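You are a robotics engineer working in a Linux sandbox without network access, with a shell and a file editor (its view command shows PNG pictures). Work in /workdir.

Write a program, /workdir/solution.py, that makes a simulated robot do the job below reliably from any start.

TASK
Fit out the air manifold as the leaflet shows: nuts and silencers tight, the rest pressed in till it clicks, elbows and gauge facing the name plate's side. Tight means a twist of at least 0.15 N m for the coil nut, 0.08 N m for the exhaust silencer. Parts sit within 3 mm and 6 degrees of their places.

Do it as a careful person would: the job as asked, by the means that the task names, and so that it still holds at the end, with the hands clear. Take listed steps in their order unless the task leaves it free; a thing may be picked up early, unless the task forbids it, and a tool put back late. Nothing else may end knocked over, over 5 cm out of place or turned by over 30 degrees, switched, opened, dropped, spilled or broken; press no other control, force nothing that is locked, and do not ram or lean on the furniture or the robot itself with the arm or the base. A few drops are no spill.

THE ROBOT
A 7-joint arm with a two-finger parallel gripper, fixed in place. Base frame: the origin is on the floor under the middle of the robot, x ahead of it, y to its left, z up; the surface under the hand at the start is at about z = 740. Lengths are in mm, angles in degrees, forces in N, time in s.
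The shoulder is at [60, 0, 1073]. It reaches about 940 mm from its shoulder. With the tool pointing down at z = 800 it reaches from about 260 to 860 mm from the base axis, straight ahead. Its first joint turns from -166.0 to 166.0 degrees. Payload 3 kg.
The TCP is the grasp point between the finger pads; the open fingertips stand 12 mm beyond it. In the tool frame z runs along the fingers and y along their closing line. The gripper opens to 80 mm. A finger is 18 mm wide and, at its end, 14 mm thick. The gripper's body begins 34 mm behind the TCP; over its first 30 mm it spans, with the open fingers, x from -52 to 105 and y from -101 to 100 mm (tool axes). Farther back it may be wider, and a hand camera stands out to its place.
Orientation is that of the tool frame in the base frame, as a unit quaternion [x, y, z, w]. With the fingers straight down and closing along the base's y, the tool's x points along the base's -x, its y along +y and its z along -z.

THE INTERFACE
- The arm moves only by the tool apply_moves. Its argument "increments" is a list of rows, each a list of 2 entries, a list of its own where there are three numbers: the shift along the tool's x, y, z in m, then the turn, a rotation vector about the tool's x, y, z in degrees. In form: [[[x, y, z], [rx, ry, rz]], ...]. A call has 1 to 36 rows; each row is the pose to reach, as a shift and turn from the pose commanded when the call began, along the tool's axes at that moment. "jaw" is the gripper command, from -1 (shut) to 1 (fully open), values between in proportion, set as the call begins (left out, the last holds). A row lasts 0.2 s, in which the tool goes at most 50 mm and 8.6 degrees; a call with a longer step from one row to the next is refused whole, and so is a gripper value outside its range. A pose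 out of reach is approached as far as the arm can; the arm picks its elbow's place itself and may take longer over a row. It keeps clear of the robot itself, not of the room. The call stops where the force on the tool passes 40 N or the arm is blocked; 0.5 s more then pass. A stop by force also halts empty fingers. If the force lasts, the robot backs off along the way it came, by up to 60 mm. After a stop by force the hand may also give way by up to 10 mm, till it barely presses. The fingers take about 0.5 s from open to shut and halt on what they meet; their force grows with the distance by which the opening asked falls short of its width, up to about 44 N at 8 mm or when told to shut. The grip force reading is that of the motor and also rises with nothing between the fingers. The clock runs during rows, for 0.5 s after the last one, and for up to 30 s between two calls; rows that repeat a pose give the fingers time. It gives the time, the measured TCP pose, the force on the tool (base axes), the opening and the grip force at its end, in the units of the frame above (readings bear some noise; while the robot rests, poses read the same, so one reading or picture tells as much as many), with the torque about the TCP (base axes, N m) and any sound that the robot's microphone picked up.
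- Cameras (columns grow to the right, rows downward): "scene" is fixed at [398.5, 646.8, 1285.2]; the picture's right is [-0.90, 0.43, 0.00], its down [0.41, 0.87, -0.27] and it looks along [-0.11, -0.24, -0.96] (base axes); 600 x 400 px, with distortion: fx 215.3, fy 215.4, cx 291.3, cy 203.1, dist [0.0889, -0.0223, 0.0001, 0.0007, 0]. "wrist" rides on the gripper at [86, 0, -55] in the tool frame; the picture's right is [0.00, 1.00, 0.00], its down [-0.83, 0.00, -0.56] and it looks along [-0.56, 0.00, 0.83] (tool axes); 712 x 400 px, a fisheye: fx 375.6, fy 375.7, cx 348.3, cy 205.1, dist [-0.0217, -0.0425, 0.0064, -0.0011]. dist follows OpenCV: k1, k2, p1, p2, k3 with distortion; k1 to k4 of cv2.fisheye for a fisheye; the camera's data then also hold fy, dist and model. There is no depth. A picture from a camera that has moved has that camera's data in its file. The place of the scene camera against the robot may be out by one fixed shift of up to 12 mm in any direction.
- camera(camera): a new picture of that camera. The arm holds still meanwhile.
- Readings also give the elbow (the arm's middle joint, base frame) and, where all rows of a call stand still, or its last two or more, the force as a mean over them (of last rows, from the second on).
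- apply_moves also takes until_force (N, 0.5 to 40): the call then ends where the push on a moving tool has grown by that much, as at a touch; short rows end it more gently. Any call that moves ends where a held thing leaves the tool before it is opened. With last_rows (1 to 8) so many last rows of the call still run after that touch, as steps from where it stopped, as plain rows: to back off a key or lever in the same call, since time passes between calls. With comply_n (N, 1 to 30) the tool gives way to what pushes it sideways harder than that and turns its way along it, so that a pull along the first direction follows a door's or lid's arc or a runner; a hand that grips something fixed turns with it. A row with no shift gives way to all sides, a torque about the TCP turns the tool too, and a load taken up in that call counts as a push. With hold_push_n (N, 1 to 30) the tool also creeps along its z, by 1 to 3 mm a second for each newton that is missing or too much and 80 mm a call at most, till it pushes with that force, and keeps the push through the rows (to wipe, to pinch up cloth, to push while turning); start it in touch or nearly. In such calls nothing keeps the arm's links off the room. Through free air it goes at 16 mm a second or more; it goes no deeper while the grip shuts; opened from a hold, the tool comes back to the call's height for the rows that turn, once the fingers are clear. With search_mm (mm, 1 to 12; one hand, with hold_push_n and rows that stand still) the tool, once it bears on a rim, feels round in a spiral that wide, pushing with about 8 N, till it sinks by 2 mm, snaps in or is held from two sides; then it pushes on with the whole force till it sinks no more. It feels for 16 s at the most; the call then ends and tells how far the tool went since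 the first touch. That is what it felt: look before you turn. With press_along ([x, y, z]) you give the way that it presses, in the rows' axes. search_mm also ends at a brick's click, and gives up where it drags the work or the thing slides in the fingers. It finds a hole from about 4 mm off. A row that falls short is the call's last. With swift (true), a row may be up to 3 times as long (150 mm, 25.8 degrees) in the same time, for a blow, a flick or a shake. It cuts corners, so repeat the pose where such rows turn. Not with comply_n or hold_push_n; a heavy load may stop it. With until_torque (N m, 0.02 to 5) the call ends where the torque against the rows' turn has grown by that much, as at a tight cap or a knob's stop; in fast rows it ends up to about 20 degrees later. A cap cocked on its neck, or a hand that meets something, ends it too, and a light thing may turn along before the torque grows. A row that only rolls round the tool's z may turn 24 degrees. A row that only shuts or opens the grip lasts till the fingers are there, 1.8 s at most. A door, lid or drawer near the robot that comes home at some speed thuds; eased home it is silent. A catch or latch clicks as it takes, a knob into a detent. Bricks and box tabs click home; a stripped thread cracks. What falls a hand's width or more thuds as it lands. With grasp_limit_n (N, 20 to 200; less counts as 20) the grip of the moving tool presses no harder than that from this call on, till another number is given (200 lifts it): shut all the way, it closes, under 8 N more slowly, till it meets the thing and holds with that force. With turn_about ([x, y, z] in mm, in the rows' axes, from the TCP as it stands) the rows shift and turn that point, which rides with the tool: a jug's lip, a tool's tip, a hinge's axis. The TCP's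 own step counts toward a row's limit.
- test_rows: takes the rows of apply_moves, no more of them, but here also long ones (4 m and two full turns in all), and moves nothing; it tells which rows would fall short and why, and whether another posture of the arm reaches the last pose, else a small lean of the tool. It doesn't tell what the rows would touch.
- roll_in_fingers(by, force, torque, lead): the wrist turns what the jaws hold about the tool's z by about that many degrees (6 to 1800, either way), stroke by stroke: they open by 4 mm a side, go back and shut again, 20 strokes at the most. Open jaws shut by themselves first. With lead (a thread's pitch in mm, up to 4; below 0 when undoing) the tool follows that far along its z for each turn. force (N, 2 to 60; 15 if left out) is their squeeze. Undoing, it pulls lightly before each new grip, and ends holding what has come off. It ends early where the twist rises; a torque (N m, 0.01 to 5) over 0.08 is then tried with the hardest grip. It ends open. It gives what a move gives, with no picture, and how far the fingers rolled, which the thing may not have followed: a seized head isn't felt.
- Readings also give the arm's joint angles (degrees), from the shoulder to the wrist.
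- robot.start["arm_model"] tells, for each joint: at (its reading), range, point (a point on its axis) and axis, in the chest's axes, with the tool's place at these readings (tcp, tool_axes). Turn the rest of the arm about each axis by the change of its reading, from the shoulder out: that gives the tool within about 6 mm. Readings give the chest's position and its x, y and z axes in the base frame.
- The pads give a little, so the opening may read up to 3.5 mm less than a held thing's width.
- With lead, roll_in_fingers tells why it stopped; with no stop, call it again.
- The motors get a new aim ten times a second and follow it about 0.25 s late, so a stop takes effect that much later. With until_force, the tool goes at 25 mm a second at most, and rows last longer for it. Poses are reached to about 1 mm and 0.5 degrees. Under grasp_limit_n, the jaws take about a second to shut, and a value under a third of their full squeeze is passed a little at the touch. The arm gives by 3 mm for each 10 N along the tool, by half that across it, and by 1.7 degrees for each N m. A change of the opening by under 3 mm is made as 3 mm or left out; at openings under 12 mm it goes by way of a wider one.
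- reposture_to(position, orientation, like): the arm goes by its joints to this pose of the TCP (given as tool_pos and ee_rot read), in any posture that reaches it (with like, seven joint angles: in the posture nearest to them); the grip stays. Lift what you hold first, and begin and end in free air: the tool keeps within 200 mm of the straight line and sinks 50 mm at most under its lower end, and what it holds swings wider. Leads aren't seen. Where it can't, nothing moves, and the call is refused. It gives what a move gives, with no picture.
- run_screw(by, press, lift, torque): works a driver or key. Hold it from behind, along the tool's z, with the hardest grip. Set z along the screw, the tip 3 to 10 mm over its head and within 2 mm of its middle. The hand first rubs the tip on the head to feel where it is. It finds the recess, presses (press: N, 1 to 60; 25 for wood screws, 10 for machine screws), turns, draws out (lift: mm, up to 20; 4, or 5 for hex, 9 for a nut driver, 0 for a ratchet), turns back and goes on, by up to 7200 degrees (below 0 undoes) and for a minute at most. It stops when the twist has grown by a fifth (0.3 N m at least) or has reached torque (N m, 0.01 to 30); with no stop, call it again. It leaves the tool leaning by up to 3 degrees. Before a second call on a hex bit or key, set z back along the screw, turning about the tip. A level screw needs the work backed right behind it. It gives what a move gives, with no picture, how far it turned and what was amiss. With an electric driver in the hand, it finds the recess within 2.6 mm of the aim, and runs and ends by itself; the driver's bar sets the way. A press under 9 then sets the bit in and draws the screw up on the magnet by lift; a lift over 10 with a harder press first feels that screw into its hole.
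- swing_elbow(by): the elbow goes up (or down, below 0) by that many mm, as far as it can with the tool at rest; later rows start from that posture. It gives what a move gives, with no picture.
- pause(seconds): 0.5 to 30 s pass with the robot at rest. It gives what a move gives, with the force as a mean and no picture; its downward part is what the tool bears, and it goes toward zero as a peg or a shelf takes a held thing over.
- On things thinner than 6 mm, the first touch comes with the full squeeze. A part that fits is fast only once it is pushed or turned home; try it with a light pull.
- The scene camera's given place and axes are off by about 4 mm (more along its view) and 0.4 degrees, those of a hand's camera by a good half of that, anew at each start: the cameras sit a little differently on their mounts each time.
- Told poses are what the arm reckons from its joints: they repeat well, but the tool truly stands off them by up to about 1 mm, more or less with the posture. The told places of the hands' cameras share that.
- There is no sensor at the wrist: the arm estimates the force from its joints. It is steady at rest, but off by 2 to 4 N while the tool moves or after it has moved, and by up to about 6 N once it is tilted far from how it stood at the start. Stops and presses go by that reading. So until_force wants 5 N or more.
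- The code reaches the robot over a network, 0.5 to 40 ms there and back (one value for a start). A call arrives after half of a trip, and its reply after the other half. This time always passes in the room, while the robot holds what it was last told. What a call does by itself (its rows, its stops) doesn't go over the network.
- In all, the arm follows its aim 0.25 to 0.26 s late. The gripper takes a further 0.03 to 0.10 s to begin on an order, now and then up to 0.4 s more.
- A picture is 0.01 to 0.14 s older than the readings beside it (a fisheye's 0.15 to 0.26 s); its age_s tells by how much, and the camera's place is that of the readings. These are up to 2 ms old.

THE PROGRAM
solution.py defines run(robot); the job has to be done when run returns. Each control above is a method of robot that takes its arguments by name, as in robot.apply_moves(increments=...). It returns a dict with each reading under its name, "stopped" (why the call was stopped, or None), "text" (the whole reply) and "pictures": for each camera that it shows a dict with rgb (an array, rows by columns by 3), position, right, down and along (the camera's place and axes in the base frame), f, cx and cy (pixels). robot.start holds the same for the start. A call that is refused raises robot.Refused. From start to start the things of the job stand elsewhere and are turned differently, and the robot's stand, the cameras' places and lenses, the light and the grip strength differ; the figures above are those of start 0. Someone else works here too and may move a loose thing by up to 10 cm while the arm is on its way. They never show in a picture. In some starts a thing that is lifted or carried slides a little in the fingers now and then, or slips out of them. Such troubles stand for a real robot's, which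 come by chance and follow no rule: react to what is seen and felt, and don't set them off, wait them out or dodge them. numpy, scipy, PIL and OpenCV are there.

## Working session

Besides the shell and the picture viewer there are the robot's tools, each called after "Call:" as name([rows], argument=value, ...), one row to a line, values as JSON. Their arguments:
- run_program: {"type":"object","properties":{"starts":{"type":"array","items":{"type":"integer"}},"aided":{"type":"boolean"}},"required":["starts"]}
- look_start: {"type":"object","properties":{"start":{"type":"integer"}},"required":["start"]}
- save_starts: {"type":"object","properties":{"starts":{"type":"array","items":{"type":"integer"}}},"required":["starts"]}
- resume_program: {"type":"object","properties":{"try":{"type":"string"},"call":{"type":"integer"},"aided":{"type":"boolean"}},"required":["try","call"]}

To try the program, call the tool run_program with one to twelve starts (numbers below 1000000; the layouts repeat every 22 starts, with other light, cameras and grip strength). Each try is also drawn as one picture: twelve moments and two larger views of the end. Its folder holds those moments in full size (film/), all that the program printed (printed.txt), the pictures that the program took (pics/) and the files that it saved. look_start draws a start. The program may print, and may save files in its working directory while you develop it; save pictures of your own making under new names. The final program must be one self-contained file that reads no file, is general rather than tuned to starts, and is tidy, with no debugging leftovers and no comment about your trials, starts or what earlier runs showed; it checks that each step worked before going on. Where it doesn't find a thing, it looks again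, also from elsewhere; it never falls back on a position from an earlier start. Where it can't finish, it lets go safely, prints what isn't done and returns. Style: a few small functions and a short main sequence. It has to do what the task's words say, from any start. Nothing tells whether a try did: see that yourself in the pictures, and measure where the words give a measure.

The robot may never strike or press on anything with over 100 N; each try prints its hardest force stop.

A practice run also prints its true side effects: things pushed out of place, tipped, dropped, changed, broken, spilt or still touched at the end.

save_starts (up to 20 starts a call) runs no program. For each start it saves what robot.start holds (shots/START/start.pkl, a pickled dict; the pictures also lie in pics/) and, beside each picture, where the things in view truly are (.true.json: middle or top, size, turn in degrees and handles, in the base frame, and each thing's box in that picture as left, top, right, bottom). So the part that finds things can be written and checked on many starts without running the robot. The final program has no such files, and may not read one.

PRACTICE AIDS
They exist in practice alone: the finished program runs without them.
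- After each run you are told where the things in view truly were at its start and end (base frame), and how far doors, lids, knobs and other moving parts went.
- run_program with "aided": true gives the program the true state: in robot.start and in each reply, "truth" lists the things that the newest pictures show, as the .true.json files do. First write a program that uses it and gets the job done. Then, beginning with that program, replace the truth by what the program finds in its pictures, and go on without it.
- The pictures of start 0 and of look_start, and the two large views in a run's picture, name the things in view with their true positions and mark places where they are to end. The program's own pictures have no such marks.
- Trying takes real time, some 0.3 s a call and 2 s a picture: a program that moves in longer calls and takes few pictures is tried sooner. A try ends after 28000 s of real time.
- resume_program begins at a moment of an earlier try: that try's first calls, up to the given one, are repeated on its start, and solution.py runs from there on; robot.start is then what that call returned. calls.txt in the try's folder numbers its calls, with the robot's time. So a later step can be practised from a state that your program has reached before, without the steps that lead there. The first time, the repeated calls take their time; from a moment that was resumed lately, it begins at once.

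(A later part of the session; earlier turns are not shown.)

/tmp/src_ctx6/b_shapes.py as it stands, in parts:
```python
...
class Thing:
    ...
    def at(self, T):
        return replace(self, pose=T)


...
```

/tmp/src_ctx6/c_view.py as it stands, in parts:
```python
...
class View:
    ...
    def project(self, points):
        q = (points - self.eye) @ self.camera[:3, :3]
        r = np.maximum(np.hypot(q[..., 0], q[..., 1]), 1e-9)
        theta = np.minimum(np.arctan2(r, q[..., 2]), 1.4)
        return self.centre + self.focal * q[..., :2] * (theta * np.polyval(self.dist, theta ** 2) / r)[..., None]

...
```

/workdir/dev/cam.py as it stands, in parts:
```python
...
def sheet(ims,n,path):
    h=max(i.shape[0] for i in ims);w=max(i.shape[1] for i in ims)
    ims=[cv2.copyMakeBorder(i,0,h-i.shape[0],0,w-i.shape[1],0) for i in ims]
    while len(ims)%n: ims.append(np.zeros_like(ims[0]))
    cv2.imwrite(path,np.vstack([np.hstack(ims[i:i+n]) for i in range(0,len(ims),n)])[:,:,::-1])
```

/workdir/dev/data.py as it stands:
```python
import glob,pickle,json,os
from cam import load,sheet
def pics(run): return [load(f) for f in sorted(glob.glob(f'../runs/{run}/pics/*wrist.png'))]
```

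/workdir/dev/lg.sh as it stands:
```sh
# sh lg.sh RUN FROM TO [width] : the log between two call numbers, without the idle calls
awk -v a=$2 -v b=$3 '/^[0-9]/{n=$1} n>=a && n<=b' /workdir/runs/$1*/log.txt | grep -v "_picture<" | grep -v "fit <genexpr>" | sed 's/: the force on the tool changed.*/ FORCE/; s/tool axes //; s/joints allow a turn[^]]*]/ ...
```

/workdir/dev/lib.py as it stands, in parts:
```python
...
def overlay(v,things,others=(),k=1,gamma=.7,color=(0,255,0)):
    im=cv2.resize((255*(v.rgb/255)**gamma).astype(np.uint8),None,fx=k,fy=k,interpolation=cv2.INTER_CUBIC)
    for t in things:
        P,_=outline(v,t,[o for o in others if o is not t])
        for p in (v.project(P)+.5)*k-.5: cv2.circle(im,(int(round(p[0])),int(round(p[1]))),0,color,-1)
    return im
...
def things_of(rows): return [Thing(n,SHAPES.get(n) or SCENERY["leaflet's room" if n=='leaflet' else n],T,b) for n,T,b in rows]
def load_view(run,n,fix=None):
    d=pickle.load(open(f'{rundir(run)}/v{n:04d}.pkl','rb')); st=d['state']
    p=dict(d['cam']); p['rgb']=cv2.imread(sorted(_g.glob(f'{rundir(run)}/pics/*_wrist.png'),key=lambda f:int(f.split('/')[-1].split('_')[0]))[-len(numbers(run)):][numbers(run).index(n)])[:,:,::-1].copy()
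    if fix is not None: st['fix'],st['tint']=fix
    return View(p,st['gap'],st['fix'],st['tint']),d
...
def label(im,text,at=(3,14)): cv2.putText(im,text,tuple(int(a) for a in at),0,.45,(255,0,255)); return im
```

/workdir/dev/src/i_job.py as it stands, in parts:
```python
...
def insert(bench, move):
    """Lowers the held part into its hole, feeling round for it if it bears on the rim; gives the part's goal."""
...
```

```bash
cd /workdir/dev; sed -n 700,850p ../runs/017_start72/log.txt | grep -v "_picture<" | sed 's/: the force on the tool changed.*/ FORCE/; s/tool axes //; s/joints allow a turn[^]]*]//; s/the twist at the wrist //; s/the tool went since the first touch/went/; s/; the commanded pose is now the measured one//; s/array//g' | cut -c1-230
```

```text
##   presence seat_part nut [0.6, 0.97]
587 t1694.9 move<grip<travel [530.5, 401.9, 866.2] F[2.5, 0.5, -1.9] gap 80.0 q7 12 
588 t1696.6 swing<travel<look_down_at [533.5, -1.1, 858.4] F[3.0, 0.6, 0.5] gap 80.0 q7 -0 
## picture 590 look_down_at
## MOVE plug [493.4  -1.5 753.1] -> plug rack [638.2 259.5 756. ] w 31 lean 30 -60 cost 13.4 cpu 109
591 t1702.6 move<go_straight<travel [533.1, -0.5, 889.7] F[1.4, 0.3, -1.1] gap 80.0 q7 -0 
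592 t1703.4 move<grip<travel [533.1, -0.4, 889.9] F[1.6, 0.2, -1.2] gap 71.0 q7 -0 
593 t1705.5 swing<travel<take [528.8, 24.1, 976.8] F[0.8, -0.8, 0.0] gap 71.0 q7 57 
594 t1707.5 swing<travel<take [493.4, 5.3, 959.6] F[2.2, -0.2, 2.0] gap 71.0 q7 114 
595 t1714.3 move<go_straight<travel [493.1, 5.6, 801.5] F[1.5, 0.4, 2.5] gap 71.0 q7 100 
## picture 597 take
##   make_out plug [493.4  -1.5 740.1] -> ('same', ([ 0.3,  1.2, -0. , -0. ,  0. , -0. ]))
598 t1717.7 move<take<take [493.4, 6.5, 801.8] F[2.3, -0.6, 1.6] gap 40.9 q7 100 
599 t1720.2 move<take<take [494.1, 6.7, 756.9] F[3.3, -0.6, 0.2] gap 40.9 q7 99 
600 t1721.1 move<grip<take [494.1, 6.7, 757.0] F[3.4, -0.5, 0.1] gap 30.7 q7 99 
601 t1723.9 move<go_straight<travel [493.1, 7.1, 970.8] F[2.5, -1.3, -1.6] gap 30.7 q7 96 
602 t1725.8 swing<travel<insert [589.5, 188.0, 1040.0] F[0.8, 1.2, -2.0] gap 30.7 q7 67 
603 t1727.7 swing<travel<insert [640.9, 256.2, 811.1] F[1.4, 1.2, -0.3] gap 30.7 q7 38 
604 t1729.0 move<go_straight<travel [640.9, 255.9, 790.9] F[3.3, 1.7, -0.6] gap 30.7 q7 37 
## picture 606 sight
##   fit <genexpr> plug [-0.1 -0.2  0.1] [-0.  -0.3 -0.2] agree 0.86
##   fit <genexpr> plug [ 3.2 -0.2 -1.7] [-0.1 -0.1 -0.2] agree 0.85
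##   fit <genexpr> plug [ 6.6 -0.2 -3.4] [-0.1  0.3 -0.2] agree 0.83
##   fit <genexpr> plug [-3.5 -0.2  2. ] [ 0.  -0.5 -0.3] agree 0.85
##   fit sight plug rack [ 0.1 -0.   0.1] [ 0.  0. -0.] agree 0.75
607 t1731.0 move<insert<stand_in_rack [640.8, 255.8, 786.3] F[-0.2, 2.0, -1.8] gap 30.7 q7 36 
608 t1732.5 move<insert<stand_in_rack [641.2, 255.8, 773.8] F[0.1, 2.1, -1.1] gap 30.7 q7 36 
609 t1733.4 move<grip<let_go [641.1, 255.8, 773.8] F[0.1, 2.2, -1.1] gap 35.6 q7 36 
610 t1735.0 move<let_go<stand_in_rack [641.2, 255.5, 818.9] F[2.1, 2.4, -3.1] gap 35.6 q7 39 
## MOVE plug [641.5 259.6 765.6] -> block [500.8 467.9 787.7] w 26 lean 0 0 cost 1.3 cpu 111
611 t1736.2 move<go_straight<travel [640.9, 255.6, 850.2] F[1.2, 3.1, -0.2] gap 35.6 q7 42 
612 t1737.2 move<grip<travel [641.1, 255.7, 850.3] F[1.0, 3.1, 0.1] gap 65.7 q7 42 
613 t1739.6 swing<travel<take [637.8, 259.8, 822.8] F[3.2, -0.2, 1.3] gap 65.7 q7 24 
## picture 615 take
##   make_out plug [641.5 259.6 756. ] -> ('same', ([-1.2,  0.2,  0.5, -0.2,  1.1, -0.3]))
616 t1743.0 move<take<take [637.7, 259.8, 822.7] F[2.3, -0.4, 0.8] gap 35.6 q7 24 
617 t1745.3 move<take<take [637.5, 259.7, 777.9] F[1.2, 0.2, 3.0] gap 35.6 q7 24 
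618 t1746.2 move<grip<take [637.5, 259.6, 777.9] F[1.1, 0.3, 2.7] gap 25.4 q7 24 
619 t1747.6 move<go_straight<travel [637.3, 259.8, 849.9] F[1.9, -0.2, -1.3] gap 25.4 q7 24 
620 t1749.1 swing<travel<insert [499.7, 468.3, 869.9] F[2.2, -0.4, -0.9] gap 25.4 q7 -5 
621 t1751.3 move<go_straight<travel [501.3, 468.0, 827.4] F[-0.6, 1.3, 0.6] gap 25.4 q7 -5 
## picture 623 sight
##   fit <genexpr> plug [-0.6 -0.2  0.3] [ 0.1 -0.2 -0.1] agree 0.76
##   fit <genexpr> plug [-0.8 -0.2 -1.3] [-0.  0. -0.] agree 0.37
##   fit <genexpr> plug [-0.6 -0.2  1.5] [-0.1  0.5 -0. ] agree 0.29
##   fit <genexpr> plug [-0.7 -0.2  1.3] [-0.  -1.1 -0. ] agree 0.38
##   fit sight block [ 1.4 -0.1 -0. ] [-0.  -0.   0.2] agree 0.67
624 t1753.4 move<insert<seat_part [499.7, 466.4, 822.3] F[2.0, 0.7, 0.1] gap 25.4 q7 -4 
625 t1754.9 move<insert<seat_part [500.2, 467.0, 816.9] F[2.0, -1.0, 3.2] gap 25.4 q7 -4  | stopped in row 5 FORCE
626 t1764.1 move<push<insert [499.8, 465.3, 814.4] F[2.6, -0.1, 1.5] gap 25.4 q7 -5  | went: [-0.5, -1.3, -1.7] | stopped in row 8: it sank and bears again, or is held from two sides
627 t1766.2 move<push<press_home [499.8, 465.5, 813.6] F[-2.7, -6.1, 17.7] gap 25.4 q7 -5 
628 t1768.3 move<push<press_home [499.9, 465.9, 809.7] F[-3.6, -5.5, 25.5] gap 25.4 q7 -5  | heard: snap
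629 t1769.7 move<grip<let_go [499.7, 466.0, 808.9] F[1.7, 0.3, 0.4] gap 31.3 q7 -5 
630 t1771.2 move<let_go<seat_part [499.5, 464.3, 840.8] F[1.9, -0.7, 1.0] gap 31.3 q7 -5 
## picture 632 seat_part
##   fit seat_part plug [-0.2  0.1 -0.7] [-0.1 -1.  -0.3] agree 0.76
##   presence seat_part plug [0.69, 0.25]
## MOVE plug [385.5 301.3 753. ] -> plug rack [638.2 259.5 756. ] w 31 lean 30 -60 cost 15.7 cpu 115
633 t1775.7 move<go_straight<travel [500.0, 464.7, 890.0] F[-1.0, -0.7, 0.5] gap 31.3 q7 -5 
634 t1776.8 move<grip<travel [500.2, 465.0, 890.4] F[0.8, -0.5, 0.3] gap 71.3 q7 -5 
635 t1778.9 swing<travel<take [441.6, 404.4, 945.9] F[0.2, 0.9, 0.3] gap 71.3 q7 55 
636 t1781.0 swing<travel<take [378.3, 303.4, 910.3] F[1.6, 0.1, 0.4] gap 71.3 q7 114 
637 t1785.8 move<go_straight<travel [378.9, 303.6, 801.9] F[2.3, 0.3, -0.3] gap 71.3 q7 107 
## picture 639 take
##   make_out plug [385.5 301.3 740. ] -> ('same', ([-0.6, -0.1, -0. ,  0. , -0. , -0.5]))
640 t1788.6 move<take<take [378.2, 303.7, 802.0] F[2.8, 0.9, 1.8] gap 41.2 q7 104 
641 t1791.1 move<take<take [378.3, 303.6, 756.8] F[0.5, 1.0, 1.3] gap 41.2 q7 98 
642 t1792.0 move<grip<take [378.4, 303.5, 756.8] F[0.5, 0.9, 1.2] gap 30.7 q7 98 
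643 t1794.5 move<go_straight<travel [377.9, 303.4, 909.7] F[0.8, -0.2, -0.9] gap 30.7 q7 92 
644 t1796.5 swing<travel<insert [499.0, 338.6, 972.5] F[1.5, 0.4, -1.4] gap 30.7 q7 65 
645 t1798.3 swing<travel<insert [641.0, 255.8, 810.4] F[1.1, 1.8, -1.1] gap 30.7 q7 38 
646 t1799.7 move<go_straight<travel [640.7, 255.7, 790.7] F[0.6, 2.4, -2.2] gap 30.7 q7 37 
## picture 648 sight
##   fit <genexpr> plug [ 0.4 -0.6 -0.3] [-0.1 -0.2 -0.4] agree 0.85
##   fit <genexpr> plug [ 3.8 -0.6 -2.1] [-0.2  0.1 -0.4] agree 0.84
##   fit <genexpr> plug [ 7.2 -0.7 -3.8] [-0.2  0.6 -0.3] agree 0.80
##   fit <genexpr> plug [-3.  -0.6  1.4] [-0.1 -0.5 -0.4] agree 0.86
##   fit sight plug rack [ 0.3 -0.4  0.4] [ 0. -0. -0.] agree 0.86
649 t1801.7 move<insert<stand_in_rack [640.9, 256.7, 784.7] F[1.6, 2.5, -1.4] gap 30.7 q7 36 
650 t1803.0 move<insert<stand_in_rack [641.0, 256.5, 779.8] F[1.3, 2.2, -1.2] gap 30.7 q7 36  | stopped in row 4 FORCE
651 t1805.4 move<push<insert [641.1, 256.9, 773.2] F[1.4, 3.4, -2.4] gap 30.7 q7 36  | went: [0.1, 0.4, -6.9] | stopped in row 8: it sank and bears again, or is held from two sides
652 t1806.6 move<grip<let_go [641.1, 257.0, 773.2] F[1.5, 3.3, -2.4] gap 35.6 q7 36 
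653 t1808.1 move<let_go<stand_in_rack [641.5, 256.4, 817.7] F[2.2, 2.2, -2.0] gap 35.6 q7 39 
## MOVE plug [641.2 259.9 765.6] -> block [450.5 507.6 787.8] w 26 lean 0 0 cost 1.3 cpu 117
654 t1809.2 move<go_straight<travel [641.5, 256.7, 850.0] F[1.3, 2.1, -0.8] gap 35.6 q7 42 
655 t1810.2 move<grip<travel [641.6, 256.8, 849.8] F[0.7, 1.6, -1.0] gap 65.7 q7 42 
656 t1812.7 swing<travel<take [637.7, 259.7, 822.2] F[1.8, 0.6, 0.5] gap 65.7 q7 24 
## picture 658 take
##   make_out plug [641.2 259.9 756. ] -> ('same', ([-0.7,  0.5,  0.3, -0.3,  1. , -0.3]))
659 t1815.4 move<take<take [637.7, 260.2, 822.1] F[0.0, -1.3, 0.3] gap 35.6 q7 24 
660 t1817.7 move<take<take [637.4, 260.5, 777.7] F[2.0, 1.1, -0.4] gap 35.6 q7 24 
661 t1818.6 move<grip<take [637.3, 260.5, 777.6] F[1.9, 1.2, -0.1] gap 25.4 q7 24 
662 t1820.5 move<go_straight<travel [636.9, 260.3, 890.7] F[1.1, -0.9, 1.3] gap 25.4 q7 24 
663 t1822.2 swing<travel<insert [449.9, 508.1, 867.2] F[0.9, -1.8, 0.7] gap 25.4 q7 1 
664 t1824.3 move<go_straight<travel [450.3, 507.2, 827.6] F[1.7, 0.7, 0.5] gap 25.4 q7 1 
## picture 666 sight
##   fit <genexpr> plug [-0.1  0.   0.3] [-0.  0. -0.] agree 0.71
##   fit <genexpr> plug [-0.2  0.1 -1. ] [-0.   0.7  0. ] agree 0.33
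##   fit <genexpr> plug [0.  0.  1.3] [0. 1. 0.] agree 0.25
##   fit <genexpr> plug [-0.3  0.1  1.4] [-0.2 -0.9  0.1] agree 0.33
##   fit sight block [ 1.4 -0.2 -0.2] [-0.   0.   0.2] agree 0.63
667 t1826.4 move<insert<seat_part [450.1, 506.2, 822.9] F[-0.5, 1.1, -0.1] gap 25.4 q7 1 
668 t1827.9 move<insert<seat_part [450.4, 506.3, 817.3] F[1.7, 2.0, 2.1] gap 25.4 q7 1  | stopped in row 5 FORCE
669 t1832.6 move<push<insert [448.3, 505.7, 816.9] F[1.4, 0.1, 3.4] gap 25.4 q7 2  | went: [-1.6, -0.4, 0.7] | stopped in row 8: it sank and bears again, or is held from two sides
## Trying again: the plug did not go into its hole.
670 t1834.4 move<go_straight<travel [448.1, 505.5, 868.4] F[0.9, -0.8, -0.9] gap 25.4 q7 2 
671 t1839.2 swing<travel<lay_down [537.8, 40.7, 850.2] F[0.9, 0.2, -0.3] gap 25.4 q7 -165 
672 t1842.3 move<go_straight<travel [538.4, 41.3, 785.1] F[0.5, -0.9, -0.7] gap 25.4 q7 -164 
673 t1844.0 move<lay_down<free_the_hand [537.9, 41.3, 769.9] F[0.1, 0.5, 0.0] gap 25.4 q7 -164 
674 t1845.0 move<grip<let_go [537.9, 41.3, 769.8] F[0.3, 0.4, 0.0] gap 30.4 q7 -164 
675 t1846.5 move<let_go<lay_down [537.7, 41.4, 815.2] F[1.6, 0.1, -2.1] gap 30.4 q7 -164 
676 t1847.7 move<grip<travel [537.8, 41.4, 815.1] F[1.8, -0.1, -1.8] gap 79.7 q7 -164 
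677 t1852.3 swing<travel<look_down_at [573.9, 42.4, 863.1] F[3.5, -1.4, -2.9] gap 79.7 q7 2 
## picture 679 look_down_at
##   make_out plug [534.1  42.  740.1] -> ('plug', ([533.4,  42.3, 757.1]), ([-0.,  0.,  1.]))
## MOVE plug [533.4  42.3 757.1] -> block [450.5 507.6 787.8] w 26 lean 0 0 cost 1.2 cpu 120
680 t1855.2 move<grip<travel [573.9, 42.4, 863.1] F[3.3, -1.8, -2.6] gap 65.7 q7 2 
681 t1859.8 swing<travel<take [536.7, 42.2, 813.9] F[2.3, 0.2, -0.6] gap 65.7 q7 -165 
## picture 683 take
##   make_out plug [533.4  42.3 740.1] -> ('same', ([-1.1,  0. ,  0. ,  0. ,  0. , -0. ]))
684 t1862.6 move<take<take [535.6, 42.1, 813.9] F[1.4, -0.1, 0.4] gap 35.6 q7 -165 
685 t1864.9 move<take<take [535.1, 42.1, 768.0] F[2.4, -0.8, 1.1] gap 35.6 q7 -164 
686 t1865.8 move<grip<take [535.2, 42.0, 769.1] F[1.1, -0.4, 1.5] gap 26.0 q7 -164 
687 t1867.6 move<go_straight<travel [535.5, 41.8, 850.4] F[2.3, 0.2, 0.2] gap 26.0 q7 -165 
688 t1872.4 swing<travel<insert [451.4, 508.6, 868.0] F[1.6, -1.8, 0.7] gap 26.0 q7 0 
689 t1874.5 move<go_straight<travel [451.4, 507.5, 827.4] F[2.5, -1.0, 1.1] gap 26.0 q7 0 
## picture 691 sight
##   fit <genexpr> plug [ 1.5 -0.1 -1.2] [0.  0.5 0.2] agree 0.71
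##   fit <genexpr> plug [ 1.6 -0.   0.3] [-0.   0.7  0. ] agree 0.34
##   fit <genexpr> plug [ 1.6 -0.   0.1] [-0.   1.1  0. ] agree 0.24
##   fit <genexpr> plug [ 1.4 -0.1  0.4] [ 0.1  0.6 -0.1] agree 0.28
##   fit sight block [ 1.3 -0.3  0.2] [-0.  -0.   0.2] agree 0.64
692 t1876.6 move<insert<seat_part [451.4, 507.4, 820.6] F[1.8, 0.3, -1.1] gap 26.0 q7 0 
693 t1878.0 move<insert<seat_part [451.7, 508.5, 815.9] F[0.4, 0.8, 1.2] gap 26.0 q7 0  | stopped in row 5 FORCE
694 t1882.7 move<push<insert [450.5, 506.4, 815.1] F[2.0, 0.2, 3.2] gap 26.0 q7 1  | went: [-0.9, -1.7, -0.3] | stopped in row 8: it sank and bears again, or is held from two sides
## Trying again: the plug did not go into its hole.
695 t1884.2 move<go_straight<travel [450.4, 505.7, 869.7] F[2.3, 0.4, 0.5] gap 26.0 q7 1 
696 t1886.7 swing<travel<lay_down [532.6, 183.4, 849.7] F[2.8, 0.0, -1.3] gap 26.0 q7 -32 
```

```bash
cd /workdir/dev; cat > /tmp/z.py <<'E'
import sys; sys.path.insert(0,'/workdir/dev')
from lib import *
run=sys.argv[1]; ims=[]
for n in map(int,sys.argv[2:]):
    v,d=load_view(run,n); st=d['state']
    th=things_of(st['fitted'])+things_of(st['loose'])+[t.at(v.tool@t.pose) for t in things_of(st['held'])]
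    sc=things_of(st['scenery'])
    a=overlay(v,th+[s for s in sc if s.name=='block'],sc+th,3,gamma=.5); b=overlay(v,[],[],3,gamma=.5)
    c=(v.project(v.tool[:3,3]+v.tool[:3,2]*25)*3).astype(int)
    for im in (b,a): ims.append(label(im[max(c[1]-330,0):max(c[1]-330,0)+600,c[0]-400:c[0]+400].copy(),str(n)))
sheet(ims,2,'/tmp/a.png')
E
cp /tmp/z.py t_zoom.py; python3 t_zoom.py 017_start72 623 666
```

```text
(no output)
```

View /tmp/a.png

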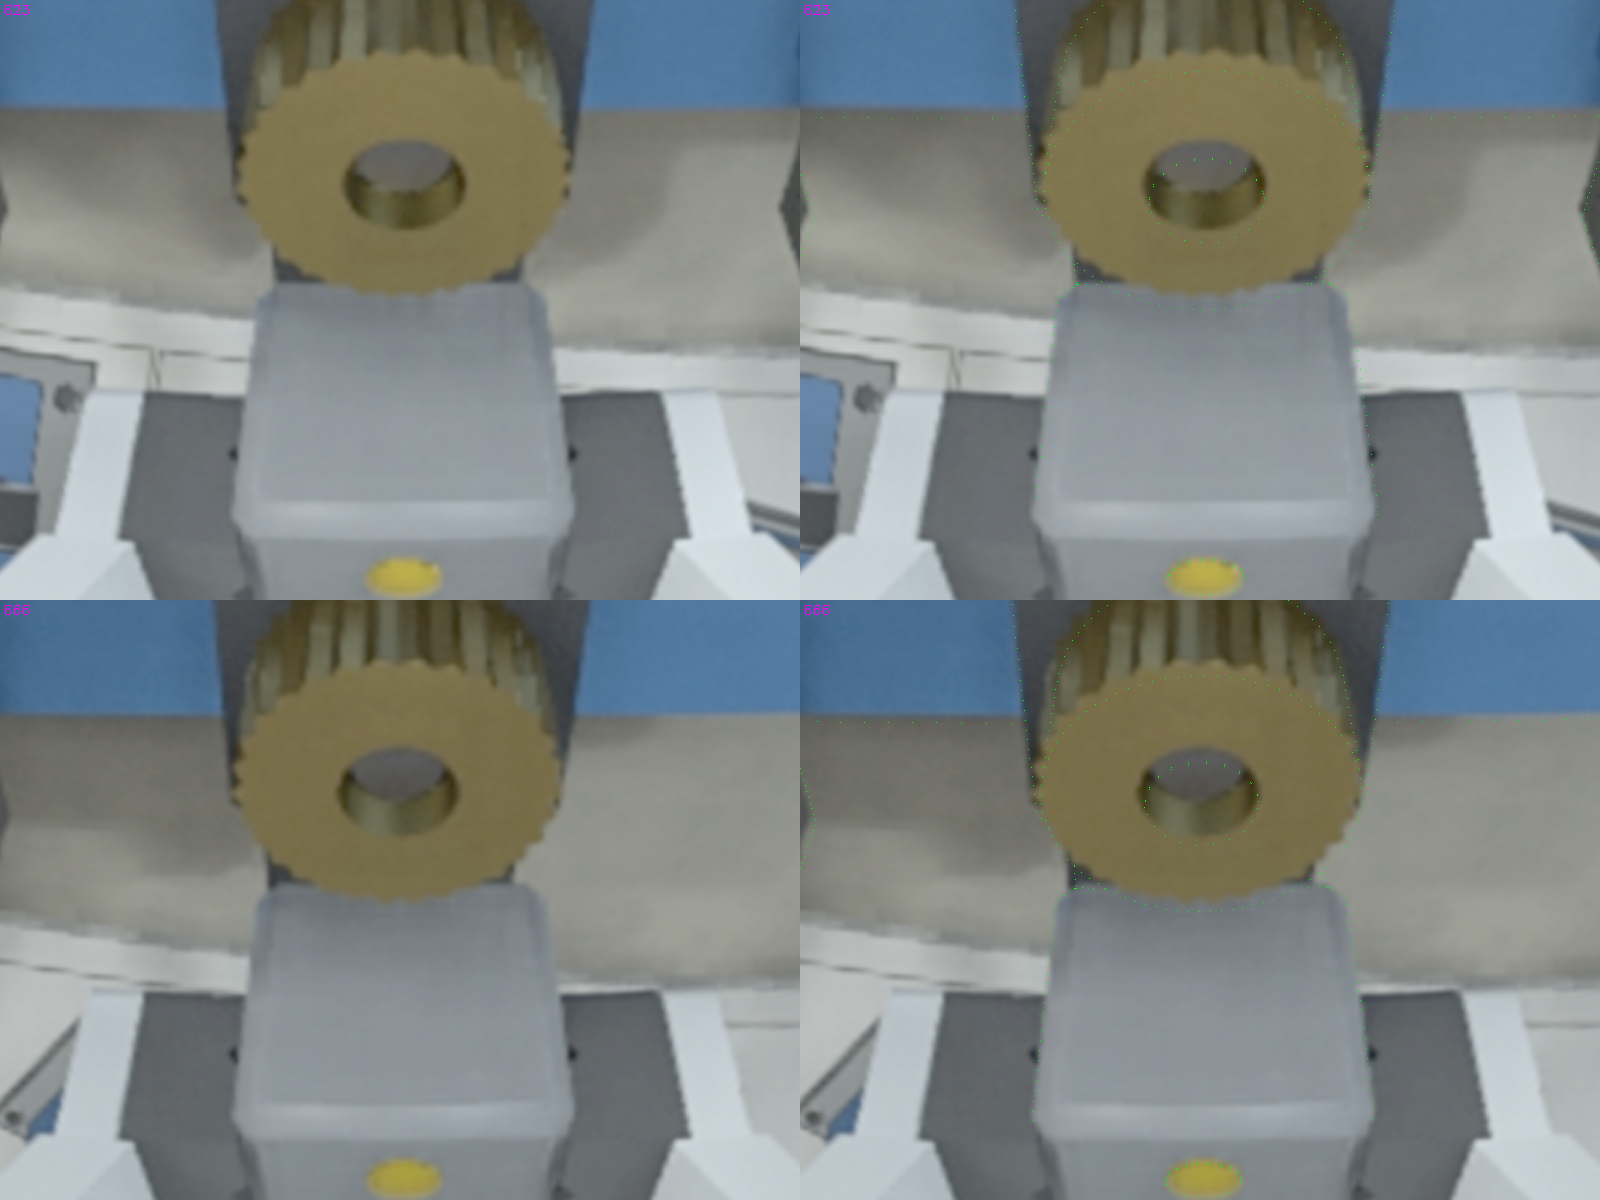

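```bash
cd /workdir/dev; for s in 66 68 80 72; do echo "== $s"; awk '/^## MOVE/{p=($3=="plug" && $0~/-> block/)} p' ../runs/017_start$s/log.txt | grep "seat_part \[\|push<\|fit sight\|Trying\|let_go<seat\|MOVE\|fit seat" | sed 's/: the force on the tool changed.*/ FORCE/; s/tool axes //; s/the tool went since the first touch/went/; s/; the commanded pose is now the measured one//; s/stopped in row . *//; s/move<//; s/it sank and bears again, or is held from two sides/SANK/; s/gap [0-9.]* q7 [-0-9]* //' | cut -c1-150 | head -50; done
```

```text
== 66
## MOVE plug [756.5 216.1 765.6] -> block [505.3 366.  788.1] w 26 lean 0 0 cost 1.3 cpu 113
## Trying again: the plug slipped out of the fingers.
## MOVE plug [749.9 215.7 765.5] -> block [505.3 366.  788.1] w 26 lean 0 0 cost 1.8 cpu 120
## Trying again: the plug does not lie as it did.
## MOVE plug [800.1 170.  765.5] -> block [505.3 366.  788.1] w 26 lean 0 0 cost 3.0 cpu 125
##   fit sight block [ 1.7 -0.7 -0. ] [-0.  -0.   0.2] agree 0.69
653 t1823.7 insert<seat_part [504.8, 363.6, 822.0] F[1.5, 1.8, 0.6] joints allow a turn about the tool's z of: [160.0, -240.0]
654 t1825.2 insert<seat_part [505.3, 364.5, 816.6] F[0.3, 2.2, 1.9] joints allow a turn about the tool's z of: [160.0, -240.0] | FORCE
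655 t1834.9 push<insert [505.4, 364.8, 814.6] F[0.1, 1.0, 2.7] joints allow a turn about the tool's z of: [160.0, -240.0] | went: [0.3, 0.6, -1.4] | :
## Trying again: the plug did not go into its hole.
## MOVE plug [661.7  69.6 757.1] -> block [505.3 366.  788.1] w 26 lean 0 0 cost 2.0 cpu 128
##   fit sight block [-1.8  1.2 -0.5] [-0.  -0.   0.7] agree 0.37
679 t1873.2 insert<seat_part [504.0, 362.7, 821.8] F[0.6, 2.4, -0.5] joints allow a turn about the tool's z of: [340.0, -60.0]
680 t1874.8 insert<seat_part [504.5, 363.4, 815.8] F[0.3, 0.7, 3.7] joints allow a turn about the tool's z of: [340.0, -60.0] | FORCE
681 t1883.5 push<insert [504.7, 363.4, 813.5] F[0.0, 2.9, 1.5] joints allow a turn about the tool's z of: [340.0, -60.0] | went: [0.5, 0.6, -1.5] | : 
## Trying again: the plug did not go into its hole.
## MOVE plug [648.5 140.8 757.1] -> block [505.3 366.  788.1] w 26 lean 0 0 cost 3.0 cpu 132
##   fit sight block [ 1.3 -0.6 -0. ] [-0.  -0.   0.2] agree 0.69
704 t1922.0 insert<seat_part [505.2, 365.1, 821.3] F[-0.3, 2.8, -0.3] joints allow a turn about the tool's z of: [160.0, -240.0]
705 t1923.5 insert<seat_part [506.5, 365.8, 815.6] F[1.1, 2.9, 2.1] joints allow a turn about the tool's z of: [160.0, -240.0] | FORCE
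706 t1930.2 push<insert [506.6, 366.4, 813.4] F[-1.6, 1.2, 2.6] joints allow a turn about the tool's z of: [160.0, -240.0] | went: [0.8, 1.0, -1.2] | 
## Trying again: the plug did not go into its hole.
## MOVE plug [660.4  69.7 757.1] -> block [505.3 366.  788.1] w 26 lean 0 0 cost 1.9 cpu 135
##   fit sight block [ 1.3 -0.6 -0. ] [-0.  -0.   0.2] agree 0.69
729 t1964.4 insert<seat_part [505.6, 364.9, 820.5] F[1.4, 3.4, 0.7] joints allow a turn about the tool's z of: [160.0, -240.0]
730 t1966.0 insert<seat_part [506.7, 365.9, 815.3] F[0.1, 3.7, 2.5] joints allow a turn about the tool's z of: [160.0, -240.0] | FORCE
731 t1973.3 push<insert [506.2, 366.3, 813.4] F[1.2, 2.6, 0.0] joints allow a turn about the tool's z of: [160.0, -240.0] | went: [-0.1, 0.7, -1.3] | 
## Trying again: the plug did not go into its hole.
## MOVE plug [647.3 140.8 757.1] -> block [505.3 366.  788.1] w 26 lean 0 0 cost 2.6 cpu 139
##   fit sight block [-1.8  1.6 -0.3] [-0.  -0.   0.7] agree 0.36
754 t2008.5 insert<seat_part [504.6, 362.5, 821.6] F[2.0, 2.0, 1.1] joints allow a turn about the tool's z of: [340.0, -60.0]
755 t2010.0 insert<seat_part [505.3, 363.7, 815.8] F[0.8, 2.1, 2.5] joints allow a turn about the tool's z of: [340.0, -60.0] | FORCE
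756 t2016.7 push<insert [502.3, 363.4, 816.2] F[1.4, 1.9, 0.8] joints allow a turn about the tool's z of: [340.0, -60.0] | went: [-2.9, 0.4, 0.5] | : 
## Trying again: the plug did not go into its hole.
## MOVE plug [591.1  82.8 757.1] -> block [505.3 366.  788.1] w 26 lean 0 0 cost 5.0 cpu 142
##   fit sight block [-1.6  1.3 -0.5] [-0.  -0.   0.7] agree 0.38
779 t2053.4 insert<seat_part [504.6, 362.3, 821.9] F[0.5, 1.9, 0.0] joints allow a turn about the tool's z of: [340.0, -60.0]
780 t2054.8 insert<seat_part [504.6, 362.3, 816.0] F[1.3, 1.9, 3.1] joints allow a turn about the tool's z of: [340.0, -60.0] | FORCE
781 t2061.1 push<insert [503.3, 363.7, 815.0] F[0.6, 2.6, 0.3] joints allow a turn about the tool's z of: [340.0, -60.0] | went: [-1.5, 1.1, -0.4] | :
## Trying again: the plug did not go into its hole.
## MOVE plug [662.3  69.7 757.1] -> block [505.3 366.  788.1] w 26 lean 0 0 cost 4.0 cpu 146
##   fit sight block [-1.7  1.4 -0.6] [-0.  -0.   0.7] agree 0.40
804 t2099.2 insert<seat_part [504.1, 362.3, 821.5] F[0.2, 1.7, 1.3] joints allow a turn about the tool's z of: [340.0, -60.0]
805 t2100.8 insert<seat_part [504.5, 362.8, 815.2] F[1.4, 2.8, 2.6] joints allow a turn about the tool's z of: [340.0, -60.0] | FORCE
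806 t2109.5 push<insert [502.9, 362.3, 813.0] F[1.3, 1.6, -0.7] joints allow a turn about the tool's z of: [350.0, -60.0] | went: [-1.8, -0.6, -1.8] |
807 t2111.6 push<press_home [503.4, 362.4, 808.7] F[-5.2, -3.1, 18.0] joints allow a turn about the tool's z of: [350.0, -60.0] | heard: snap
809 t2114.4 let_go<seat_part [502.8, 362.1, 845.9] F[0.5, 3.0, 0.2] joints allow a turn about the tool's z of: [340.0, -60.0]
810 t2115.4 _picture<look<seat_part [502.9, 362.2, 845.7] F[0.5, 3.0, 0.3] 
##   fit seat_part plug [ 0.3 -0.7 -0.8] [-0.3  1.9  0.1] agree 0.65
## MOVE plug [646.6 141.1 757.1] -> block [457.8 408.9 788.1] w 26 lean 0 0 cost 1.6 cpu 153
== 68
## MOVE plug [ 588.5 -242.1  765. ] -> block [610.3 120.3 787.5] w 26 lean 0 0 cost 1.3 cpu 98
##   fit sight block [ 1.3 -0.4 -0.2] [-0.1 -0.   0.1] agree 0.67
599 t1694.0 insert<seat_part [609.4, 120.1, 822.2] F[-0.6, -0.4, -1.2] joints allow a turn about the tool's z of: [140.0, -260.0]
600 t1695.4 insert<seat_part [609.5, 120.1, 816.3] F[0.5, 0.7, 2.2] joints allow a turn about the tool's z of: [140.0, -260.0] | FORCE
601 t1703.1 push<insert [607.6, 117.5, 816.9] F[1.4, -0.4, 0.2] joints allow a turn about the tool's z of: [150.0, -260.0] | went: [-1.8, -2.2, 1.2] |
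## Trying again: the plug did not go into its hole.
## MOVE plug [ 472.8 -326.1  757.1] -> block [610.3 120.3 787.5] w 26 lean 0 0 cost 1.2 cpu 101
##   fit sight block [ 1.3 -0.4 -0.4] [-0.1 -0.   0.1] agree 0.69
624 t1739.5 insert<seat_part [609.6, 119.8, 821.7] F[-0.5, 0.8, -1.0] joints allow a turn about the tool's z of: [140.0, -260.0]
625 t1741.1 insert<seat_part [610.4, 119.8, 815.9] F[1.6, 2.8, 2.8] joints allow a turn about the tool's z of: [140.0, -260.0] | FORCE
626 t1750.2 push<insert [608.7, 119.4, 813.4] F[0.9, 0.4, -0.3] joints allow a turn about the tool's z of: [140.0, -260.0] | went: [-1.8, -0.4, -1.7] 
627 t1752.4 push<press_home [609.2, 119.7, 809.4] F[-4.9, -0.6, 18.4] joints allow a turn about the tool's z of: [140.0, -260.0] | heard: snap
629 t1755.2 let_go<seat_part [609.0, 119.4, 846.5] F[-0.5, 0.4, -2.6] joints allow a turn about the tool's z of: [140.0, -260.0]
630 t1756.2 _picture<look<seat_part [609.1, 119.4, 846.3] F[-0.3, 0.5, -2.6] 
##   fit seat_part plug [-0.1 -0.2 -0.6] [-0.8 -0.7  0. ] agree 0.57
== 80
## MOVE plug [748.  294.7 765.6] -> block [645.8 511.  787.7] w 26 lean 0 0 cost 1.6 cpu 79
##   fit sight block [ 0.5  0.  -0.2] [-0. -0. -0.] agree 0.69
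561 t1656.0 insert<seat_part [645.0, 510.3, 821.5] F[0.3, -0.5, 1.5] joints allow a turn about the tool's z of: [140.0, -220.0]
562 t1657.7 insert<seat_part [646.1, 511.6, 816.8] F[-0.1, -0.8, 3.6] joints allow a turn about the tool's z of: [140.0, -220.0] | FORCE
563 t1662.9 push<insert [644.3, 509.4, 816.2] F[0.4, -1.0, 3.4] joints allow a turn about the tool's z of: [140.0, -220.0] | went: [-1.5, -1.9, 0.5] |
## Trying again: the plug did not go into its hole.
## MOVE plug [488.2 310.4 757.1] -> block [645.8 511.  787.7] w 26 lean 0 0 cost 1.2 cpu 83
## Trying again: the plug slipped out of the fingers.
== 72
## MOVE plug [641.5 259.6 765.6] -> block [500.8 467.9 787.7] w 26 lean 0 0 cost 1.3 cpu 111
##   fit sight block [ 1.4 -0.1 -0. ] [-0.  -0.   0.2] agree 0.67
624 t1753.4 insert<seat_part [499.7, 466.4, 822.3] F[2.0, 0.7, 0.1] joints allow a turn about the tool's z of: [150.0, -230.0]
625 t1754.9 insert<seat_part [500.2, 467.0, 816.9] F[2.0, -1.0, 3.2] joints allow a turn about the tool's z of: [150.0, -230.0] | FORCE
626 t1764.1 push<insert [499.8, 465.3, 814.4] F[2.6, -0.1, 1.5] joints allow a turn about the tool's z of: [160.0, -240.0] | went: [-0.5, -1.3, -1.7] 
627 t1766.2 push<press_home [499.8, 465.5, 813.6] F[-2.7, -6.1, 17.7] joints allow a turn about the tool's z of: [160.0, -240.0]
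628 t1768.3 push<press_home [499.9, 465.9, 809.7] F[-3.6, -5.5, 25.5] joints allow a turn about the tool's z of: [160.0, -240.0] | heard: snap
630 t1771.2 let_go<seat_part [499.5, 464.3, 840.8] F[1.9, -0.7, 1.0] joints allow a turn about the tool's z of: [160.0, -230.0]
631 t1772.2 _picture<look<seat_part [499.6, 464.6, 840.8] F[2.1, -0.6, 0.9] 
##   fit seat_part plug [-0.2  0.1 -0.7] [-0.1 -1.  -0.3] agree 0.76
## MOVE plug [641.2 259.9 765.6] -> block [450.5 507.6 787.8] w 26 lean 0 0 cost 1.3 cpu 117
##   fit sight block [ 1.4 -0.2 -0.2] [-0.   0.   0.2] agree 0.63
667 t1826.4 insert<seat_part [450.1, 506.2, 822.9] F[-0.5, 1.1, -0.1] joints allow a turn about the tool's z of: [150.0, -240.0]
668 t1827.9 insert<seat_part [450.4, 506.3, 817.3] F[1.7, 2.0, 2.1] joints allow a turn about the tool's z of: [150.0, -240.0] | FORCE
669 t1832.6 push<insert [448.3, 505.7, 816.9] F[1.4, 0.1, 3.4] joints allow a turn about the tool's z of: [150.0, -240.0] | went: [-1.6, -0.4, 0.7] | 
## Trying again: the plug did not go into its hole.
## MOVE plug [533.4  42.3 757.1] -> block [450.5 507.6 787.8] w 26 lean 0 0 cost 1.2 cpu 120
##   fit sight block [ 1.3 -0.3  0.2] [-0.  -0.   0.2] agree 0.64
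692 t1876.6 insert<seat_part [451.4, 507.4, 820.6] F[1.8, 0.3, -1.1] joints allow a turn about the tool's z of: [150.0, -240.0]
693 t1878.0 insert<seat_part [451.7, 508.5, 815.9] F[0.4, 0.8, 1.2] joints allow a turn about the tool's z of: [150.0, -240.0] | FORCE
694 t1882.7 push<insert [450.5, 506.4, 815.1] F[2.0, 0.2, 3.2] joints allow a turn about the tool's z of: [150.0, -240.0] | went: [-0.9, -1.7, -0.3] |
## Trying again: the plug did not go into its hole.
## MOVE plug [534.5 184.3 757.1] -> block [450.5 507.6 787.8] w 26 lean 0 0 cost 2.9 cpu 124
##   fit sight block [ 1.3 -0.1  0.1] [-0.  -0.   0.2] agree 0.64
717 t1918.7 insert<seat_part [450.6, 507.5, 821.2] F[0.8, 1.0, 0.6] joints allow a turn about the tool's z of: [150.0, -240.0]
718 t1920.1 insert<seat_part [450.8, 507.9, 816.4] F[0.7, 0.7, 2.4] joints allow a turn about the tool's z of: [150.0, -240.0] | FORCE
719 t1925.3 push<insert [450.5, 505.0, 815.8] F[0.3, 0.8, 3.8] joints allow a turn about the tool's z of: [150.0, -240.0] | went: [-0.6, -2.4, 0.6] | 
## Trying again: the plug did not go into its hole.
## MOVE plug [534.8 182.7 757.1] -> block [450.5 507.6 787.8] w 26 lean 0 0 cost 2.4 cpu 127
##   fit sight block [-2.3  0.   0.3] [-0.  -0.   0.2] agree 0.33
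742 t1961.5 insert<seat_part [448.3, 504.7, 820.7] F[1.6, 1.5, 0.5] joints allow a turn about the tool's z of: [330.0, -60.0]
743 t1963.1 insert<seat_part [449.3, 505.4, 815.6] F[2.1, 0.5, 3.3] joints allow a turn about the tool's z of: [330.0, -60.0] | FORCE
744 t1969.9 push<insert [450.2, 505.4, 814.6] F[-0.1, -0.9, 2.9] joints allow a turn about the tool's z of: [330.0, -60.0] | went: [1.4, 0.5, -0.1] | 
## Trying again: the plug did not go into its hole.
## MOVE plug [534.8 183.  757.1] -> block [450.5 507.6 787.8] w 26 lean 0 0 cost 1.2 cpu 132
##   fit sight block [-2.2 -0.2  0.4] [-0.  -0.   0.3] agree 0.36
770 t2016.3 insert<seat_part [448.9, 505.3, 821.4] F[0.6, 0.0, 2.4] joints allow a turn about the tool's z of: [330.0, -60.0]
771 t2017.9 insert<seat_part [449.9, 506.1, 816.0] F[-0.5, 0.0, 2.3] joints allow a turn about the tool's z of: [330.0, -60.0] | FORCE
772 t2026.1 push<insert [450.7, 505.2, 815.3] F[2.0, 1.0, 2.6] joints allow a turn about the tool's z of: [330.0, -60.0] | went: [1.0, -1.4, -0.2] | :
## Trying again: the plug did not go into its hole.
## MOVE plug [534.5 182.6 757.1] -> block [450.5 507.6 787.8] w 26 lean 0 0 cost 3.1 cpu 137
##   fit sight block [ 1.5 -0.3  0. ] [-0.   0.   0.2] agree 0.64
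796 t2070.5 insert<seat_part [450.5, 507.1, 820.9] F[3.0, 0.1, -0.7] joints allow a turn about the tool's z of: [150.0, -240.0]
797 t2072.1 insert<seat_part [450.9, 507.7, 815.9] F[2.0, 0.2, 2.9] joints allow a turn about the tool's z of: [150.0, -240.0] | FORCE
798 t2078.2 push<insert [452.4, 506.2, 815.3] F[0.7, 0.5, 2.6] joints allow a turn about the tool's z of: [150.0, -240.0] | went: [1.4, -1.1, 0.5] | :
## Trying again: the plug did not go into its hole.
## MOVE plug [534.3 183.4 757.1] -> block [450.5 507.6 787.8] w 26 lean 0 0 cost 3.0 cpu 141
##   fit sight block [-2.   0.3  0.1] [-0.  -0.   0.3] agree 0.34
823 t2122.6 insert<seat_part [449.4, 505.5, 819.7] F[2.8, -0.1, -0.2] joints allow a turn about the tool's z of: [330.0, -60.0]
824 t2124.2 insert<seat_part [449.3, 505.4, 815.6] F[1.6, 0.8, -0.4] joints allow a turn about the tool's z of: [330.0, -60.0] | FORCE
```

```bash
cd /workdir/dev; sed -n 660,670p ../runs/017_start72/calls.txt | cut -c1-200; ls ../runs/017_start72 | grep -v "^v" ; grep -n "found no way" -B3 ../runs/017_start68/log.txt | cut -c1-200 | head -40
```

```text
660 1817.7 s apply_moves
661 1818.6 s apply_moves
662 1820.5 s apply_moves
663 1822.2 s reposture_to
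664 1824.3 s apply_moves
665 1825.3 s pause
666 1825.3 s camera
667 1826.4 s apply_moves
668 1827.9 s apply_moves
669 1832.6 s apply_moves
670 1834.4 s apply_moves
calls.txt
film
film.png
final.pkl
log.txt
pics
printed.txt
solution.py
survey.pkl
805-655 t1798.4 move<take<take [375.5, -12.4, 761.7] F[0.5, 1.6, -0.9] gap 35.5 q7 -183 joints allow a turn about the tool's z of: [360.0, -50.0]
806-656 t1799.3 move<grip<take [375.5, -12.4, 761.7] F[0.6, 1.6, -0.9] gap 26.1 q7 -183 joints allow a turn about the tool's z of: [360.0, -50.0]
807-657 t1801.3 move<go_straight<travel [375.1, -11.8, 850.1] F[-0.3, 0.5, -2.7] gap 26.0 q7 -208 joints allow a turn about the tool's z of: [330.0, 0.0]
808:## Trying again: it found no way there; nothing moved.
809:## Trying again: it found no way there; nothing moved.
810:## Trying again: it found no way there; nothing moved.
811:## Trying again: it found no way there; nothing moved.
812:## Trying again: it found no way there; nothing moved.
813:## Trying again: it found no way there; nothing moved.
814:## Trying again: it found no way there; nothing moved.
815:## Trying again: it found no way there; nothing moved.
816:## Trying again: it found no way there; nothing moved.
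817:## Trying again: it found no way there; nothing moved.
818:## Trying again: it found no way there; nothing moved.
819:## Trying again: it found no way there; nothing moved.
820-## Stopped: the plug could not be fitted. Not fitted: plug, plug, elbow, elbow, elbow, cap, cap, cap, gauge.
821:## Letting go here: it found no way there; nothing moved.
```

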